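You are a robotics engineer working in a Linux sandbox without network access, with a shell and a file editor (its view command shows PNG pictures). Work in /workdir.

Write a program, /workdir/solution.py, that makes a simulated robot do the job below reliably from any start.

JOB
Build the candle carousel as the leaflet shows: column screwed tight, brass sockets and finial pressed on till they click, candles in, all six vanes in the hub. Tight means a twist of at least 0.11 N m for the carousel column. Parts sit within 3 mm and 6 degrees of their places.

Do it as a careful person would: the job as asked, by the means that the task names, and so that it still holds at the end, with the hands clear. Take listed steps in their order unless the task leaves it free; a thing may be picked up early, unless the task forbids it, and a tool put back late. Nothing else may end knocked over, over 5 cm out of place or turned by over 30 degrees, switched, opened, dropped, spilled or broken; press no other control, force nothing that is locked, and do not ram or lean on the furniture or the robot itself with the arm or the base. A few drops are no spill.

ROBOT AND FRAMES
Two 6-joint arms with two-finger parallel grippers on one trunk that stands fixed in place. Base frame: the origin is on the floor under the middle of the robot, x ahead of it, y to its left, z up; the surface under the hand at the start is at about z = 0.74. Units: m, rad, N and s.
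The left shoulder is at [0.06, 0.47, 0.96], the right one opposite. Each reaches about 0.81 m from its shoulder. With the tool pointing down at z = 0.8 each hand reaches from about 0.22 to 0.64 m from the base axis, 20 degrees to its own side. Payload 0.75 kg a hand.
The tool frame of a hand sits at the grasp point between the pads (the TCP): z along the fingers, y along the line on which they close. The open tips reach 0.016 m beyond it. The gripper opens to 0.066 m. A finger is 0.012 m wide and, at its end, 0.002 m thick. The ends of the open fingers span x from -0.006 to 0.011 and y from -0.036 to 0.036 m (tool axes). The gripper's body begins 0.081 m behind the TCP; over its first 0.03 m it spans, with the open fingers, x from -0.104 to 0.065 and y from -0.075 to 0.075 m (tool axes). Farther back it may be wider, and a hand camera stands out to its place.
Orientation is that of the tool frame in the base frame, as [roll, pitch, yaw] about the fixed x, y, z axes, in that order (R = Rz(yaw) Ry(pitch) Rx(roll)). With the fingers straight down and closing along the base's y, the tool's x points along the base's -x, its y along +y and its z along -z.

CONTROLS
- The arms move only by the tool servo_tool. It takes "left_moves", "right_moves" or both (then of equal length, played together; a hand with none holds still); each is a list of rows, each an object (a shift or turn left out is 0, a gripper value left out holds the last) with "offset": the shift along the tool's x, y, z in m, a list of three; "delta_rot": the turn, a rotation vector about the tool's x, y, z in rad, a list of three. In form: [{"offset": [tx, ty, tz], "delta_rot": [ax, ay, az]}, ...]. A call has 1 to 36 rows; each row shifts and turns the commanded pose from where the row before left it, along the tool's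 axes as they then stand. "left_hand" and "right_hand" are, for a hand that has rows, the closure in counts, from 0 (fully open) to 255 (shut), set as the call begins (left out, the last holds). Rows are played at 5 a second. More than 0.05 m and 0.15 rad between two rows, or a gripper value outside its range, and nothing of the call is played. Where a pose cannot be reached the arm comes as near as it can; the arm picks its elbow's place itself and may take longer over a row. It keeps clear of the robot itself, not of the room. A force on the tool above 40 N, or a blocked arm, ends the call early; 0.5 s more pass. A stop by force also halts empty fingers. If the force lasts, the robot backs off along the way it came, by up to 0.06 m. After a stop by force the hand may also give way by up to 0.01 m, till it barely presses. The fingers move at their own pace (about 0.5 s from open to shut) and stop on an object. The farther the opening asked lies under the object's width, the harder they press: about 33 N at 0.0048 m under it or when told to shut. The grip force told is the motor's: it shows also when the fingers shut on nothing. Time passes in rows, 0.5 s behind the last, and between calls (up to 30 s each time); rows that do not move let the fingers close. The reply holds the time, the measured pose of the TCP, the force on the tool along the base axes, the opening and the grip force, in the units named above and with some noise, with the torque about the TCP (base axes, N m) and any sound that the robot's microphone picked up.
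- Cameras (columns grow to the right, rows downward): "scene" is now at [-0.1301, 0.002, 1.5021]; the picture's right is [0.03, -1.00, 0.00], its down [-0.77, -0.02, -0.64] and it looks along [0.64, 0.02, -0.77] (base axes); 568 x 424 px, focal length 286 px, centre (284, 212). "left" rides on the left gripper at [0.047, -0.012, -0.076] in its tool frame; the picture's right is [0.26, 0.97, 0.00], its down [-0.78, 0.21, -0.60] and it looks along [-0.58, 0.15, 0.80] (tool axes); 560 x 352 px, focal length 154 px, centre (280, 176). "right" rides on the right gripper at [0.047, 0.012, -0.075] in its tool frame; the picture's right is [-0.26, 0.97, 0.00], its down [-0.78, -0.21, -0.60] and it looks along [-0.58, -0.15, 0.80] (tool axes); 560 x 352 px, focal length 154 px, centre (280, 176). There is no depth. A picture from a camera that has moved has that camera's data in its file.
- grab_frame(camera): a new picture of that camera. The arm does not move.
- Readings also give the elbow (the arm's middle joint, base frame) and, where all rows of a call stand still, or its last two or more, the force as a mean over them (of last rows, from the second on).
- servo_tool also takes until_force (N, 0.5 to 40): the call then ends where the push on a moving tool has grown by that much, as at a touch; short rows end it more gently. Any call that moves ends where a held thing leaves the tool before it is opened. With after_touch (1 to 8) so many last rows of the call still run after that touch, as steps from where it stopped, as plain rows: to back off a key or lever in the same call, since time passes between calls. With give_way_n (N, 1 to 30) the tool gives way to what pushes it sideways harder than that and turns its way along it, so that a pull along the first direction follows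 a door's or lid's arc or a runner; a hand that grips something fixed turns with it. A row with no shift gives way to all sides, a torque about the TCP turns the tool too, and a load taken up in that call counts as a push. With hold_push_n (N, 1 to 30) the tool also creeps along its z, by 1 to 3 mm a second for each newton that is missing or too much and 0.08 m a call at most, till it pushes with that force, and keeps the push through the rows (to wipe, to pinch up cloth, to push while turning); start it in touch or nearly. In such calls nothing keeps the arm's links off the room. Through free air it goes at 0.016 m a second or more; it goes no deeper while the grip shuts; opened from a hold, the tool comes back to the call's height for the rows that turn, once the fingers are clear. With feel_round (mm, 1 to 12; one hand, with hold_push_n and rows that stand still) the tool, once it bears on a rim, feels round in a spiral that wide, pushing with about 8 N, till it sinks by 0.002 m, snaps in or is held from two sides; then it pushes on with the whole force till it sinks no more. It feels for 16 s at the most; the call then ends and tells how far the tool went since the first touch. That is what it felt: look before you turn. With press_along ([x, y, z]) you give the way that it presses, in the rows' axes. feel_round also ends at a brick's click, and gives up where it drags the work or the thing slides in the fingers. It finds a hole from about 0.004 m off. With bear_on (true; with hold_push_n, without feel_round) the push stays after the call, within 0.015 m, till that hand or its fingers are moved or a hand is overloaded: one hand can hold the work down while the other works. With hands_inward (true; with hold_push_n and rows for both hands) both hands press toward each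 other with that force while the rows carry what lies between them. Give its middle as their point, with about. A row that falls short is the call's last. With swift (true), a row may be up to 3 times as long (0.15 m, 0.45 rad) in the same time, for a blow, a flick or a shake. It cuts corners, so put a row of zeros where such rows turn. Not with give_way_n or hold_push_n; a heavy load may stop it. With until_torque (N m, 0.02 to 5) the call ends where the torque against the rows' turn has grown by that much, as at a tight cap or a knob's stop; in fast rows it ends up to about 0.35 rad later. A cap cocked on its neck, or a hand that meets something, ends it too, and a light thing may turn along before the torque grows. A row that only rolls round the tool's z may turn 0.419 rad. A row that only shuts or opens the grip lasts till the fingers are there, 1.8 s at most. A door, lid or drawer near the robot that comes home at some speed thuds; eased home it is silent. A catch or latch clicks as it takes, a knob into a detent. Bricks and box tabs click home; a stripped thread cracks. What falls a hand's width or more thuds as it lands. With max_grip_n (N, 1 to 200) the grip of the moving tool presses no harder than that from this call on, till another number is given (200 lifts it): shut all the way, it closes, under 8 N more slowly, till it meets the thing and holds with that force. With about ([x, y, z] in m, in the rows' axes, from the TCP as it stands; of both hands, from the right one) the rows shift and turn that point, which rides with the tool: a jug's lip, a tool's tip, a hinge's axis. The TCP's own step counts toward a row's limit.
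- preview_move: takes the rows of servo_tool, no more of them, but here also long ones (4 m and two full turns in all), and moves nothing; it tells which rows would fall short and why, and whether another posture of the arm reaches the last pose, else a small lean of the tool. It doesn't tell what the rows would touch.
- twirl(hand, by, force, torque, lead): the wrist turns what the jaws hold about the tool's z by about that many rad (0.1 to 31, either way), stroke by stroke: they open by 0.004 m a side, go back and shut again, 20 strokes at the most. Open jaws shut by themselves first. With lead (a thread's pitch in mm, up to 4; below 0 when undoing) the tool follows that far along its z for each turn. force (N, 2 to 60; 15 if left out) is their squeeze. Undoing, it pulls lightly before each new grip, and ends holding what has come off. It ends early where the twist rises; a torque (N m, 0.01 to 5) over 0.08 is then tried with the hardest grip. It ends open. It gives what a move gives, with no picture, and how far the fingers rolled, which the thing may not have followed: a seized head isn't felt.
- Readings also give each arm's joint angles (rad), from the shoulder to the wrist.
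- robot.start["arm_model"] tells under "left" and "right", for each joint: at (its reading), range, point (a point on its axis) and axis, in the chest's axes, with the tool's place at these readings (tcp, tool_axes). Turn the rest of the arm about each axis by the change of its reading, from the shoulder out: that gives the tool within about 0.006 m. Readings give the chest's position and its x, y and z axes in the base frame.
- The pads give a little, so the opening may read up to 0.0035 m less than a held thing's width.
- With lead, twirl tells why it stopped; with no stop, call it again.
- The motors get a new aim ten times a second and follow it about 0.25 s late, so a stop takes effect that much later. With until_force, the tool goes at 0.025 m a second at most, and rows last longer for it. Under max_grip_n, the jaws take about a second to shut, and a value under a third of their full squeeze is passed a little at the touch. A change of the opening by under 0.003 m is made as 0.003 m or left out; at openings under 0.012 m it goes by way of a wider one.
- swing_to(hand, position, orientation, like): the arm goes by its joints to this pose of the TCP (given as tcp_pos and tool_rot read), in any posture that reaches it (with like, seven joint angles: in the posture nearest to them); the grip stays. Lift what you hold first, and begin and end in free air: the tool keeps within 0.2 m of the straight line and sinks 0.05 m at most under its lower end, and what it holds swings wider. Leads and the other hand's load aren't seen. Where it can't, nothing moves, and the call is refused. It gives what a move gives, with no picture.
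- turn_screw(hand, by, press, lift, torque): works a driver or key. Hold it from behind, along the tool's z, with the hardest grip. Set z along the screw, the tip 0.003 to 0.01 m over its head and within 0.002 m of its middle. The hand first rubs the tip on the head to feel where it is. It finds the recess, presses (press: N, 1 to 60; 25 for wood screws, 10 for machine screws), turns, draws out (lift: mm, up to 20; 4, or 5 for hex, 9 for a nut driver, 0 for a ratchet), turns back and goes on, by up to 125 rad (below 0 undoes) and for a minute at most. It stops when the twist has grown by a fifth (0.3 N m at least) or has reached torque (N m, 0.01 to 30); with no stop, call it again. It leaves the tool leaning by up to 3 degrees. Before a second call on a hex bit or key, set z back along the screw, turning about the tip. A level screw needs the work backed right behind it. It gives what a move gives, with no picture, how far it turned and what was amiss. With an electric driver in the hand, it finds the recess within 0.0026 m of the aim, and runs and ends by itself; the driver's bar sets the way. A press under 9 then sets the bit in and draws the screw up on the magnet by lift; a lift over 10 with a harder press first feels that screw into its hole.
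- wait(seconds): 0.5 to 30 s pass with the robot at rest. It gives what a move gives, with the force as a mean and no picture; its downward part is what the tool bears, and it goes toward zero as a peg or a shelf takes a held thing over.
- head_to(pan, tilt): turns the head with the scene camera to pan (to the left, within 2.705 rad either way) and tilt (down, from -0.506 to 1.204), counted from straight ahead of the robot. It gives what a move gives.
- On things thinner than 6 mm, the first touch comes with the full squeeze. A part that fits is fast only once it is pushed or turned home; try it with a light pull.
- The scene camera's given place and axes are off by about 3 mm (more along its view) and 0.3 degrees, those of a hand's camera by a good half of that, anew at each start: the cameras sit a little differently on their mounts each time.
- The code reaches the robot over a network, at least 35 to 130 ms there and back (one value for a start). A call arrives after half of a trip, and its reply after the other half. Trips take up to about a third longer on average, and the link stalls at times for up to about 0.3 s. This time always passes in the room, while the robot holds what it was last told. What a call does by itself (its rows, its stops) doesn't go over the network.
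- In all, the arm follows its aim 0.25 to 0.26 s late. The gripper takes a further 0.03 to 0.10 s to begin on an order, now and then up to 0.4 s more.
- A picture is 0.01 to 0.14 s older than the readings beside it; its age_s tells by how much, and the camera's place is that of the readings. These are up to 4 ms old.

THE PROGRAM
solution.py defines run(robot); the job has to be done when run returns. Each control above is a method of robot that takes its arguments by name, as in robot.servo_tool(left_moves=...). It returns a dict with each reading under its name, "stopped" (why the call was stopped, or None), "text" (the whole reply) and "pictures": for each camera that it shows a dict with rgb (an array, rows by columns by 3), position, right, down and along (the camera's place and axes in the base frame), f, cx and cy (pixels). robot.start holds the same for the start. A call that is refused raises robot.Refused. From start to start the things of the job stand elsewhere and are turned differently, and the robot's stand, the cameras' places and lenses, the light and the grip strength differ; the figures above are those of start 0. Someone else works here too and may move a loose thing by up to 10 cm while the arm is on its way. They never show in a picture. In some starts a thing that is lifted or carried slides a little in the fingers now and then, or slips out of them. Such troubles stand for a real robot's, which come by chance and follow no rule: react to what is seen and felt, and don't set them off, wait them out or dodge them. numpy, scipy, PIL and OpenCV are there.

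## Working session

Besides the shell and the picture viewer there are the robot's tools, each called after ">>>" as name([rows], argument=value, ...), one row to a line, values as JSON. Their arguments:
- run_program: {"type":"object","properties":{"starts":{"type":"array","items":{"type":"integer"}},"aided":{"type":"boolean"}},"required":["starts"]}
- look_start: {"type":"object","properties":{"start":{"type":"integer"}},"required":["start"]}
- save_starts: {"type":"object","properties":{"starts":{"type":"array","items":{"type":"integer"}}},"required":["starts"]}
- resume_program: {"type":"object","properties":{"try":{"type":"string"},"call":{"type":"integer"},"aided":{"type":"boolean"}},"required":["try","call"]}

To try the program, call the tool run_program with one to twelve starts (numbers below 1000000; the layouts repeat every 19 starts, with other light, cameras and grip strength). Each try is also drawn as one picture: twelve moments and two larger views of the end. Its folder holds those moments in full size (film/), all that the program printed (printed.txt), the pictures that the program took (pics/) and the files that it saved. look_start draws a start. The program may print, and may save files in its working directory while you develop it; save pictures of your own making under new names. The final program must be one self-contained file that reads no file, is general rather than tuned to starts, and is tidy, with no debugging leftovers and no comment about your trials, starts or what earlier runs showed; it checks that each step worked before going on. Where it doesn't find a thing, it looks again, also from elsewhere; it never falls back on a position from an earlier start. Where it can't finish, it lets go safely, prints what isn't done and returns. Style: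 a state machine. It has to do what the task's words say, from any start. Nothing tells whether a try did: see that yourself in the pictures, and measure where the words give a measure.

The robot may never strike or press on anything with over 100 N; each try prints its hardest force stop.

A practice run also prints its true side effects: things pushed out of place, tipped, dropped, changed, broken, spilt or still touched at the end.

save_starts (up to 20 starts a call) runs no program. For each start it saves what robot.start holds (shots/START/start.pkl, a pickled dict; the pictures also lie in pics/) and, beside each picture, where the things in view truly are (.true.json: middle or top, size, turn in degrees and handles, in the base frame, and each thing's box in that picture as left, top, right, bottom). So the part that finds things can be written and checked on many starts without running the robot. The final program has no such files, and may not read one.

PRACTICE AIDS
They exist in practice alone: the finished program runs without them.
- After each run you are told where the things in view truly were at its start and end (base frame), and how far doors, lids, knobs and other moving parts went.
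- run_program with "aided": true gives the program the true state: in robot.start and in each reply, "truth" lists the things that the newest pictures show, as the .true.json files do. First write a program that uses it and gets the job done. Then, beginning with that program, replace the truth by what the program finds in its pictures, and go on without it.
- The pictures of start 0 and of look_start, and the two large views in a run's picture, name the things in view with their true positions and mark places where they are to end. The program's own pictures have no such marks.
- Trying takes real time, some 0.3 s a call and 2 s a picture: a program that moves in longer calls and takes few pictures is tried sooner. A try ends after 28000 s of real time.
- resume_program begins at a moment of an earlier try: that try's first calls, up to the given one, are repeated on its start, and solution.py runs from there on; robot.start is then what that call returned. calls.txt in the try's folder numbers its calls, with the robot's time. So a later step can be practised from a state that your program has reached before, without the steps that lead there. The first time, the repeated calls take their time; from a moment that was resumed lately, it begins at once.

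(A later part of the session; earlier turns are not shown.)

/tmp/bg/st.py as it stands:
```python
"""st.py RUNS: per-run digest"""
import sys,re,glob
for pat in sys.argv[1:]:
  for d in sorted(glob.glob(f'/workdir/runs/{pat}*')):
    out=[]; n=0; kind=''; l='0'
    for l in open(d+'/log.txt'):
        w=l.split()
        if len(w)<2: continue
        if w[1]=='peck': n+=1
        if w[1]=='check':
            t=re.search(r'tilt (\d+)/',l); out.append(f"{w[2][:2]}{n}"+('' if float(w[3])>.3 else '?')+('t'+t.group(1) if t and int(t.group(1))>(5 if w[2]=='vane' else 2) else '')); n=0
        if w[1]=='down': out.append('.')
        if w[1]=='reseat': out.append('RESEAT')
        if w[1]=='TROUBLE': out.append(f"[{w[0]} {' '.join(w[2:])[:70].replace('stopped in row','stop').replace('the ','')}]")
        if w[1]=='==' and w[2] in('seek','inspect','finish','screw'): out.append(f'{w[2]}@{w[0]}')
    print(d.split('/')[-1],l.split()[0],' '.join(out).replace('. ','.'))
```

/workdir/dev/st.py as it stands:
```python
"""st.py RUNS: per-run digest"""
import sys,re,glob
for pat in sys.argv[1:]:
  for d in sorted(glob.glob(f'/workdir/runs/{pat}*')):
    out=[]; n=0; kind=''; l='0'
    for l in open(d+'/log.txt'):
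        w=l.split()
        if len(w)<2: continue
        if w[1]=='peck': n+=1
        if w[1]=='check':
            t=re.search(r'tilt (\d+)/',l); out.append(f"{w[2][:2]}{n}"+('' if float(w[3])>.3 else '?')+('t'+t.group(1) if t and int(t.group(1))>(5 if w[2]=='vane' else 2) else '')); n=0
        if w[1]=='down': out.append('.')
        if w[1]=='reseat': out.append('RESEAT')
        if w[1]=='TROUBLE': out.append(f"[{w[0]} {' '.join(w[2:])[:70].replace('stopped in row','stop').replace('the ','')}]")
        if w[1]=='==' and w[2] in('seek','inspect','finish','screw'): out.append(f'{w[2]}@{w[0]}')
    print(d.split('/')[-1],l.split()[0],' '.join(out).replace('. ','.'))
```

>>> run_program(starts=[84,85,87,88,90,91,93,94], aided=true)

```text
start 84: the program ran to its end; ended at 2509 s after 1658 calls; force stops 0; side effects: none; picture: runs/054_start84/film.png
truly, at the start (base frame, m): carousel foot middle [0.559, 0.143, 0.766], turned -90.0 degrees; chime candle middle [0.396, -0.186, 0.79], turned -90.0 degrees; chime candle middle [0.466, -0.186, 0.79], turned -90.0 degrees; chime candle middle [0.536, -0.187, 0.79], turned -90.0 degrees; chime candle middle [0.606, -0.187, 0.79], turned -90.0 degrees; fan hub middle [0.401, -0.003, 0.761], turned -65.0 degrees; fan vane middle [0.349, 0.491, 0.751], turned 43.0 degrees; fan vane middle [0.42, 0.389, 0.764], turned 0.0 degrees; fan vane middle [0.31, 0.251, 0.746], turned -97.0 degrees; fan vane middle [0.576, 0.463, 0.764], turned 0.0 degrees; fan vane middle [0.575, 0.388, 0.764], turned 0.0 degrees; fan vane middle [0.575, 0.313, 0.764], turned 0.0 degrees; carousel column middle [0.549, -0.348, 0.754], turned -81.0 degrees; candle socket middle [0.512, -0.017, 0.763], turned -48.0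 degrees; candle socket middle [0.605, -0.148, 0.763], turned 99.0 degrees; candle socket middle [0.4, -0.297, 0.753], turned 122.0 degrees
truly, at the end (base frame, m): carousel foot middle [0.429, 0.15, 0.766], turned 165.0 degrees; chime candle middle [0.483, 0.181, 0.819], turned 172.0 degrees; chime candle middle [0.375, 0.12, 0.819], turned -104.0 degrees; chime candle middle [0.398, 0.204, 0.819], turned 49.0 degrees; fan hub middle [0.429, 0.15, 0.919], turned 41.0 degrees; fan vane middle [0.366, 0.171, 0.928], turned 161.0 degrees; fan vane middle [0.479, 0.194, 0.928], turned 41.0 degrees; fan vane middle [0.491, 0.129, 0.928], turned -19.0 degrees; fan vane middle [0.416, 0.215, 0.928], turned 101.0 degrees; fan vane middle [0.379, 0.107, 0.928], turned -139.0 degrees; fan vane middle [0.442, 0.085, 0.928], turned -79.0 degrees; carousel column middle [0.429, 0.15, 0.86], turned -134.0 degrees; candle socket middle [0.482, 0.181, 0.782], turned 31.0 degrees; candle socket middle [0.398, 0.204, 0.781], turned -51.0 degrees; candle socket middle [0.375, 0.12, 0.781], turned 82.0 degrees; brass finial middle [0.429, 0.15, 0.955], turned -39.0 degrees
mount: stopped in row 5 (left hand): the held thing left the tool; the commanded pose is now the measured one
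set_down: stopped in row 4 (left hand): the held thing left the tool; the commanded pose is now the measured one
The carousel is built.
calls 1658 3543s cpu 317s

start 85: the program ran to its end; ended at 2086 s after 1364 calls; force stops 0; side effects: none; picture: runs/054_start85/film.png
truly, at the start (base frame, m): carousel foot middle [0.503, -0.07, 0.766], turned -90.0 degrees; chime candle middle [0.343, -0.4, 0.79], turned -90.0 degrees; chime candle middle [0.413, -0.4, 0.79], turned -90.0 degrees; chime candle middle [0.483, -0.4, 0.79], turned -90.0 degrees; chime candle middle [0.553, -0.4, 0.79], turned -90.0 degrees; fan hub middle [0.28, -0.343, 0.759], turned -72.0 degrees; fan vane middle [0.363, 0.25, 0.764], turned 0.0 degrees; fan vane middle [0.363, 0.175, 0.764], turned 0.0 degrees; fan vane middle [0.404, 0.378, 0.746], turned 143.0 degrees; fan vane middle [0.518, 0.25, 0.764], turned 0.0 degrees; fan vane middle [0.518, 0.175, 0.764], turned 0.0 degrees; fan vane middle [0.518, 0.1, 0.764], turned 0.0 degrees; carousel column middle [0.642, -0.408, 0.754], turned -36.0 degrees; candle socket middle [0.276, -0.24, 0.754], turned 92.0 degrees; candle socket middle [0.324, -0.178, 0.763], turned 37.0 degrees; candle socket middle [0.481, -0.495, 0.753], turned 152.0 degrees
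truly, at the end (base frame, m): carousel foot middle [0.465, -0.169, 0.766], turned -113.0 degrees; chime candle middle [0.408, -0.192, 0.819], turned 179.0 degrees; chime candle middle [0.442, -0.111, 0.819], turned -61.0 degrees; chime candle middle [0.522, -0.146, 0.819], turned -145.0 degrees; fan hub middle [0.465, -0.168, 0.919], turned -112.0 degrees; fan vane middle [0.441, -0.23, 0.928], turned -112.0 degrees; fan vane middle [0.506, -0.22, 0.928], turned -52.0 degrees; fan vane middle [0.399, -0.178, 0.928], turned -172.0 degrees; fan vane middle [0.424, -0.116, 0.928], turned 128.0 degrees; fan vane middle [0.49, -0.107, 0.928], turned 68.0 degrees; fan vane middle [0.531, -0.159, 0.928], turned 8.0 degrees; carousel column middle [0.465, -0.169, 0.86], turned 54.0 degrees; candle socket middle [0.522, -0.146, 0.781], turned -63.0 degrees; candle socket middle [0.407, -0.191, 0.781], turned -33.0 degrees; candle socket middle [0.442, -0.111, 0.781], turned 91.0 degrees; brass finial middle [0.465, -0.169, 0.955], turned 108.0 degrees
The carousel is built.
calls 1364 3124s cpu 287s

start 87: the program ran to its end; ended at 2127 s after 1353 calls; force stops 0; side effects: none; picture: runs/054_start87/film.png
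truly, at the start (base frame, m): carousel foot middle [0.496, -0.012, 0.766], turned -89.0 degrees; chime candle middle [0.342, -0.345, 0.79], turned -89.0 degrees; chime candle middle [0.412, -0.343, 0.79], turned -89.0 degrees; chime candle middle [0.482, -0.342, 0.79], turned -89.0 degrees; chime candle middle [0.552, -0.341, 0.79], turned -89.0 degrees; fan hub middle [0.344, -0.085, 0.761], turned -56.0 degrees; fan vane middle [0.345, 0.388, 0.751], turned -153.0 degrees; fan vane middle [0.352, 0.231, 0.764], turned 1.0 degrees; fan vane middle [0.272, 0.038, 0.75], turned -88.0 degrees; fan vane middle [0.506, 0.308, 0.764], turned 1.0 degrees; fan vane middle [0.507, 0.233, 0.764], turned 1.0 degrees; fan vane middle [0.508, 0.158, 0.764], turned 1.0 degrees; carousel column middle [0.359, 0.083, 0.764], turned -159.0 degrees; candle socket middle [0.36, -0.179, 0.763], turned -110.0 degrees; candle socket middle [0.3, -0.307, 0.763], turned 66.0 degrees; candle socket middle [0.63, -0.397, 0.753], turned -84.0 degrees
truly, at the end (base frame, m): carousel foot middle [0.452, -0.201, 0.766], turned -166.0 degrees; chime candle middle [0.42, -0.255, 0.819], turned -173.0 degrees; chime candle middle [0.398, -0.169, 0.819], turned 72.0 degrees; fan hub middle [0.452, -0.201, 0.919], turned -43.0 degrees; fan vane middle [0.388, -0.22, 0.928], turned -163.0 degrees; fan vane middle [0.403, -0.156, 0.928], turned 137.0 degrees; fan vane middle [0.515, -0.182, 0.928], turned 17.0 degrees; fan vane middle [0.436, -0.266, 0.928], turned -103.0 degrees; fan vane middle [0.5, -0.247, 0.928], turned -43.0 degrees; fan vane middle [0.467, -0.137, 0.928], turned 77.0 degrees; carousel column middle [0.452, -0.201, 0.86], turned -1.0 degrees; candle socket middle [0.484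, -0.148, 0.781], turned 159.0 degrees; candle socket middle [0.42, -0.254, 0.781], turned 123.0 degrees; candle socket middle [0.399, -0.169, 0.781], turned 11.0 degrees; brass finial middle [0.452, -0.201, 0.955], turned 36.0 degrees
The carousel is built.
calls 1353 3308s cpu 224s

start 88: the program ran to its end; ended at 2859 s after 1791 calls; force stops 0; side effects: none; picture: runs/054_start88/film.png
truly, at the start (base frame, m): carousel foot middle [0.553, 0.03, 0.766], turned -90.0 degrees; chime candle middle [0.393, -0.3, 0.79], turned -90.0 degrees; chime candle middle [0.463, -0.3, 0.79], turned -90.0 degrees; chime candle middle [0.533, -0.3, 0.79], turned -90.0 degrees; chime candle middle [0.603, -0.3, 0.79], turned -90.0 degrees; fan hub middle [0.477, -0.386, 0.75], turned -151.0 degrees; fan vane middle [0.32, 0.337, 0.747], turned 87.0 degrees; fan vane middle [0.342, 0.057, 0.753], turned -67.0 degrees; fan vane middle [0.323, 0.195, 0.751], turned 67.0 degrees; fan vane middle [0.568, 0.35, 0.764], turned 0.0 degrees; fan vane middle [0.568, 0.275, 0.764], turned 0.0 degrees; fan vane middle [0.568, 0.2, 0.764], turned 0.0 degrees; carousel column middle [0.646, -0.098, 0.764], turned 142.0 degrees; candle socket middle [0.308, -0.178, 0.753], turned 88.0 degrees; candle socket middle [0.463, -0.15, 0.763], turned 47.0 degrees; candle socket middle [0.373, -0.125, 0.763], turned 177.0 degrees
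truly, at the end (base frame, m): carousel foot middle [0.47, -0.105, 0.766], turned 89.0 degrees; chime candle middle [0.427, -0.06, 0.819], turned 24.0 degrees; chime candle middle [0.515, -0.062, 0.819], turned 129.0 degrees; chime candle middle [0.426, -0.148, 0.819], turned 83.0 degrees; fan hub middle [0.47, -0.105, 0.919], turned 3.0 degrees; fan vane middle [0.44, -0.164, 0.928], turned -117.0 degrees; fan vane middle [0.501, -0.046, 0.928], turned 63.0 degrees; fan vane middle [0.434, -0.049, 0.928], turned 123.0 degrees; fan vane middle [0.404, -0.108, 0.928], turned -177.0 degrees; fan vane middle [0.506, -0.161, 0.928], turned -57.0 degrees; fan vane middle [0.537, -0.102, 0.928], turned 3.0 degrees; carousel column middle [0.47, -0.105, 0.86], turned -46.0 degrees; candle socket middle [0.426, -0.148, 0.781], turned -65.0 degrees; candle socket middle [0.515, -0.062, 0.782], turned 23.0 degrees; candle socket middle [0.427, -0.06, 0.781], turned 27.0 degrees; brass finial middle [0.471, -0.105, 0.956], turned -137.0 degrees
release: a pose is out of reach
reseat: a pose is out of reach
reseat: a pose is out of reach
Not done or not sure: finial
calls 1791 3941s cpu 434s

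start 90: the program ran to its end; ended at 2217 s after 1464 calls; force stops 0; side effects: none; picture: runs/054_start90/film.png
truly, at the start (base frame, m): carousel foot middle [0.503, 0.08, 0.766], turned -90.0 degrees; chime candle middle [0.343, -0.25, 0.79], turned -90.0 degrees; chime candle middle [0.413, -0.25, 0.79], turned -90.0 degrees; chime candle middle [0.483, -0.25, 0.79], turned -90.0 degrees; chime candle middle [0.553, -0.25, 0.79], turned -90.0 degrees; fan hub middle [0.653, -0.253, 0.75], turned -118.0 degrees; fan vane middle [0.397, 0.447, 0.753], turned -140.0 degrees; fan vane middle [0.363, 0.325, 0.764], turned 0.0 degrees; fan vane middle [0.308, 0.203, 0.753], turned -38.0 degrees; fan vane middle [0.518, 0.4, 0.764], turned 0.0 degrees; fan vane middle [0.518, 0.325, 0.764], turned 0.0 degrees; fan vane middle [0.518, 0.25, 0.764], turned 0.0 degrees; carousel column middle [0.484, -0.136, 0.764], turned 51.0 degrees; candle socket middle [0.276, -0.048, 0.755], turned 92.0 degrees; candle socket middle [0.349, -0.286, 0.763], turned -80.0 degrees; candle socket middle [0.567, -0.346, 0.753], turned -21.0 degrees
truly, at the end (base frame, m): carousel foot middle [0.411, -0.111, 0.766], turned 79.0 degrees; chime candle middle [0.376, -0.06, 0.819], turned -6.0 degrees; chime candle middle [0.446, -0.163, 0.819], turned -82.0 degrees; chime candle middle [0.36, -0.147, 0.819], turned 45.0 degrees; fan hub middle [0.411, -0.111, 0.919], turned -132.0 degrees; fan vane middle [0.367, -0.161, 0.928], turned -132.0 degrees; fan vane middle [0.39, -0.048, 0.928], turned 108.0 degrees; fan vane middle [0.455, -0.062, 0.928], turned 48.0 degrees; fan vane middle [0.346, -0.098, 0.928], turned 168.0 degrees; fan vane middle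 [0.433, -0.174, 0.928], turned -72.0 degrees; fan vane middle [0.476, -0.124, 0.928], turned -12.0 degrees; candle socket middle [0.376, -0.06, 0.781], turned 161.0 degrees; candle socket middle [0.446, -0.163, 0.781], turned 79.0 degrees; candle socket middle [0.36, -0.146, 0.782], turned 151.0 degrees; brass finial middle [0.411, -0.111, 0.955], turned -83.0 degrees; lavender pane middle [0.603, 0.57, 0.807], turned -90.0 degrees
The carousel is built.
calls 1464 3216s cpu 267s

start 91: the program ran to its end; ended at 2296 s after 1503 calls; force stops 0; side effects: none; picture: runs/054_start91/film.png
truly, at the start (base frame, m): carousel foot middle [0.503, 0.18, 0.766], turned -90.0 degrees; chime candle middle [0.343, -0.15, 0.79], turned -90.0 degrees; chime candle middle [0.413, -0.15, 0.79], turned -90.0 degrees; chime candle middle [0.483, -0.15, 0.79], turned -90.0 degrees; chime candle middle [0.553, -0.15, 0.79], turned -90.0 degrees; fan hub middle [0.296, -0.171, 0.761], turned 1.0 degrees; fan vane middle [0.394, 0.637, 0.746], turned -77.0 degrees; fan vane middle [0.363, 0.425, 0.764], turned 0.0 degrees; fan vane middle [0.313, 0.268, 0.753], turned -23.0 degrees; fan vane middle [0.518, 0.5, 0.764], turned 0.0 degrees; fan vane middle [0.518, 0.425, 0.764], turned 0.0 degrees; fan vane middle [0.518, 0.35, 0.764], turned 0.0 degrees; carousel column middle [0.376, -0.228, 0.753], turned -93.0 degrees; candle socket middle [0.602, 0.018, 0.763], turned 125.0 degrees; candle socket middle [0.507, 0.026, 0.763], turned -51.0 degrees; candle socket middle [0.445, -0.011, 0.763], turned 20.0 degrees
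truly, at the end (base frame, m): carousel foot middle [0.439, 0.16, 0.766], turned -159.0 degrees; chime candle middle [0.464, 0.216, 0.819], turned -9.0 degrees; chime candle middle [0.496, 0.134, 0.819], turned -4.0 degrees; chime candle middle [0.414, 0.103, 0.819], turned -91.0 degrees; chime candle middle [0.382, 0.184, 0.819], turned -179.0 degrees; fan hub middle [0.439, 0.159, 0.919], turned 55.0 degrees; fan vane middle [0.411, 0.22, 0.928], turned 115.0 degrees; fan vane middle [0.401, 0.105, 0.928], turned -125.0 degrees; fan vane middle [0.467, 0.099, 0.928], turned -65.0 degrees; fan vane middle [0.373, 0.165, 0.928], turned 175.0 degrees; fan vane middle [0.477, 0.213, 0.928], turned 55.0 degrees; fan vane middle [0.505, 0.154, 0.928], turned -5.0 degrees; carousel column middle [0.439, 0.16, 0.86], turned -6.0 degrees; candle socket middle [0.464, 0.216, 0.782], turned 27.0 degrees; candle socket middle [0.496, 0.134, 0.781], turned 55.0 degrees; candle socket middle [0.414, 0.103, 0.781], turned -31.0 degrees
grasp: the fingers did not close on the socket as meant
The carousel is built.
calls 1503 3373s cpu 297s

start 93: the program ran to its end; ended at 2442 s after 1562 calls; force stops 0; side effects: none; picture: runs/054_start93/film.png
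truly, at the start (base frame, m): carousel foot middle [0.503, -0.02, 0.766], turned -90.0 degrees; chime candle middle [0.343, -0.35, 0.79], turned -90.0 degrees; chime candle middle [0.413, -0.35, 0.79], turned -90.0 degrees; chime candle middle [0.483, -0.35, 0.79], turned -90.0 degrees; chime candle middle [0.553, -0.35, 0.79], turned -90.0 degrees; fan hub middle [0.307, -0.16, 0.761], turned 74.0 degrees; fan vane middle [0.346, 0.362, 0.757], turned -62.0 degrees; fan vane middle [0.363, 0.225, 0.764], turned 0.0 degrees; fan vane middle [0.363, 0.15, 0.764], turned 0.0 degrees; fan vane middle [0.518, 0.3, 0.764], turned 0.0 degrees; fan vane middle [0.274, 0.168, 0.749], turned -94.0 degrees; fan vane middle [0.518, 0.15, 0.764], turned 0.0 degrees; carousel column middle [0.376, 0.079, 0.764], turned -39.0 degrees; candle socket middle [0.275, -0.386, 0.754], turned -55.0 degrees; candle socket middle [0.272, 0.042, 0.753], turned -131.0 degrees; candle socket middle [0.64, -0.325, 0.753], turned -108.0 degrees
truly, at the end (base frame, m): carousel foot middle [0.455, -0.21, 0.766], turned 162.0 degrees; chime candle middle [0.4, -0.238, 0.819], turned 66.0 degrees; chime candle middle [0.427, -0.154, 0.819], turned 9.0 degrees; chime candle middle [0.51, -0.182, 0.819], turned -142.0 degrees; fan hub middle [0.455, -0.21, 0.919], turned 79.0 degrees; fan vane middle [0.392, -0.231, 0.928], turned -161.0 degrees; fan vane middle [0.406, -0.166, 0.928], turned 139.0 degrees; fan vane middle [0.468, -0.145, 0.928], turned 79.0 degrees; fan vane middle [0.442, -0.275, 0.928], turned -101.0 degrees; fan vane middle [0.505, -0.254, 0.928], turned -41.0 degrees; fan vane middle [0.518, -0.189, 0.928], turned 19.0 degrees; carousel column middle [0.455, -0.21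, 0.86], turned -26.0 degrees; candle socket middle [0.484, -0.265, 0.782], turned -47.0 degrees; candle socket middle [0.4, -0.238, 0.781], turned -146.0 degrees; candle socket middle [0.51, -0.181, 0.782], turned 130.0 degrees; candle socket middle [0.427, -0.154, 0.781], turned 66.0 degrees
The carousel is built.
calls 1562 3308s cpu 282s

start 94: the program ran to its end; ended at 2315 s after 1457 calls; force stops 0; side effects: none; picture: runs/054_start94/film.png
truly, at the start (base frame, m): carousel foot middle [0.503, 0.08, 0.766], turned -90.0 degrees; chime candle middle [0.343, -0.25, 0.79], turned -90.0 degrees; chime candle middle [0.413, -0.25, 0.79], turned -90.0 degrees; chime candle middle [0.483, -0.25, 0.79], turned -90.0 degrees; chime candle middle [0.553, -0.25, 0.79], turned -90.0 degrees; fan hub middle [0.525, -0.143, 0.761], turned -17.0 degrees; fan vane middle [0.383, 0.484, 0.751], turned -6.0 degrees; fan vane middle [0.363, 0.325, 0.764], turned 0.0 degrees; fan vane middle [0.287, 0.235, 0.751], turned -64.0 degrees; fan vane middle [0.518, 0.4, 0.764], turned 0.0 degrees; fan vane middle [0.518, 0.325, 0.764], turned 0.0 degrees; fan vane middle [0.619, 0.235, 0.751], turned -109.0 degrees; carousel column middle [0.521, 0.216, 0.767], turned 40.0 degrees; candle socket middle [0.521, -0.302, 0.763], turned -47.0 degrees; candle socket middle [0.594, -0.278, 0.763], turned -49.0 degrees; candle socket middle [0.62, -0.181, 0.754], turned 142.0 degrees
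truly, at the end (base frame, m): carousel foot middle [0.404, 0.101, 0.766], turned 134.0 degrees; chime candle middle [0.465, 0.1, 0.819], turned 44.0 degrees; chime candle middle [0.403, 0.04, 0.819], turned -42.0 degrees; chime candle middle [0.342, 0.102, 0.819], turned -110.0 degrees; chime candle middle [0.405, 0.163, 0.819], turned 154.0 degrees; fan hub middle [0.403, 0.101, 0.919], turned 74.0 degrees; fan vane middle [0.357, 0.149, 0.928], turned 134.0 degrees; fan vane middle [0.449, 0.053, 0.928], turned -46.0 degrees; fan vane middle [0.339, 0.085, 0.928], turned -166.0 degrees; fan vane middle [0.422, 0.165, 0.928], turned 74.0 degrees; fan vane middle [0.385, 0.037, 0.928], turned -106.0 degrees; fan vane middle [0.468, 0.117, 0.928], turned 14.0 degrees; carousel column middle [0.404, 0.101, 0.86], turned -53.0 degrees; candle socket middle [0.342, 0.102, 0.781], turned -131.0 degrees; candle socket middle [0.405, 0.163, 0.781], turned -163.0 degrees; candle socket middle [0.466, 0.1, 0.781], turned 44.0 degrees
The carousel is built.
calls 1457 3313s cpu 297s
```

```bash
cd /workdir/dev; python3 st.py 054; wc -l m*_*.py
```

```text
054_start84 1657 seek@82 ..co6 screw@299 .so1 .so1 .so1 .[686 stop 5 (left hand): held thing left tool; comman] inspect@690 seek@703 [744 stop 4 (left hand): held thing left tool; comman] inspect@748 seek@760 .so1 .ca1 .ca1 .ca1 .ca1 hu1 va1 va1 va1 va1 va3 va1 .fi1 RESEAT fi0 inspect@1645 finish@1657
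054_start85 1363 .co1 screw@145 so1 so1 .so1 so1 ca3 ca1 ca1 ca2 hu1 .va1 .va1 .va2 .va1 .va1 .va2 ...fi1 RESEAT fi0 inspect@1351 finish@1363
054_start87 1352 ...co1 screw@205 so1 so1 so1 so1 ca1 ca2 ca1 ca1 hu1 va1 .va1 .va1 .va1 .va1 .va1 ..fi1 RESEAT fi0 inspect@1340 finish@1352
054_start88 1790 .....co1 screw@293 so1 so2 .so1 .so1 [756 a pose is out of reach] inspect@759 ca1 ca1 ca1 ca1 hu1 .va2 .va2 .va2 .va1 ..va3 ..va1 ..fi1 [1754 a pose is out of reach] inspect@1757 fi0 [1774 a pose is out of reach] inspect@1777 finish@1790
054_start90 1463 ....co1 screw@231 so1t58 ..so1 so1 so1 ca1 ca2 ca2 ca1 hu1 .va1 .va1 va3 .va1 .va2 .va2 .fi1 RESEAT fi0 inspect@1451 finish@1463
054_start91 1502 ..co1 screw@173 .so1 .so1 [451 fingers did not close on socket as meant] inspect@454 .so1 .so1 .ca1 .ca1 .ca1 .ca2 .hu1 va1 .va1 va1 va1 va2 va4 .fi1 RESEAT fi0 inspect@1489 finish@1502
054_start93 1561 ....co1 screw@225 .so1 so1 .so1 so1 ca1 RESEAT ca0 ca1 ca2 ca1 hu1 .va1 .va2 ..va1 .va1 .va1 .va2 .fi1 RESEAT fi0 inspect@1548 finish@1561
054_start94 1456 seek@64 ...co1 screw@257 so1t9 .so1 .so1 .so1 .ca1 .ca1 .ca1 .ca1 hu1 va1 va1 .va1 va1 va1 .va1 .fi1 RESEAT fi0 inspect@1443 finish@1456
   215 m1_kin.py
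   179 m2_cal.py
   275 m3_shape.py
    44 m4_world.py
   112 m5_parts.py
   231 m6_arm.py
   176 m7_way.py
   333 m8_find.py
   272 m9_plan.py
   249 ma_bench.py
   641 mb_job.py
  2727 total
```

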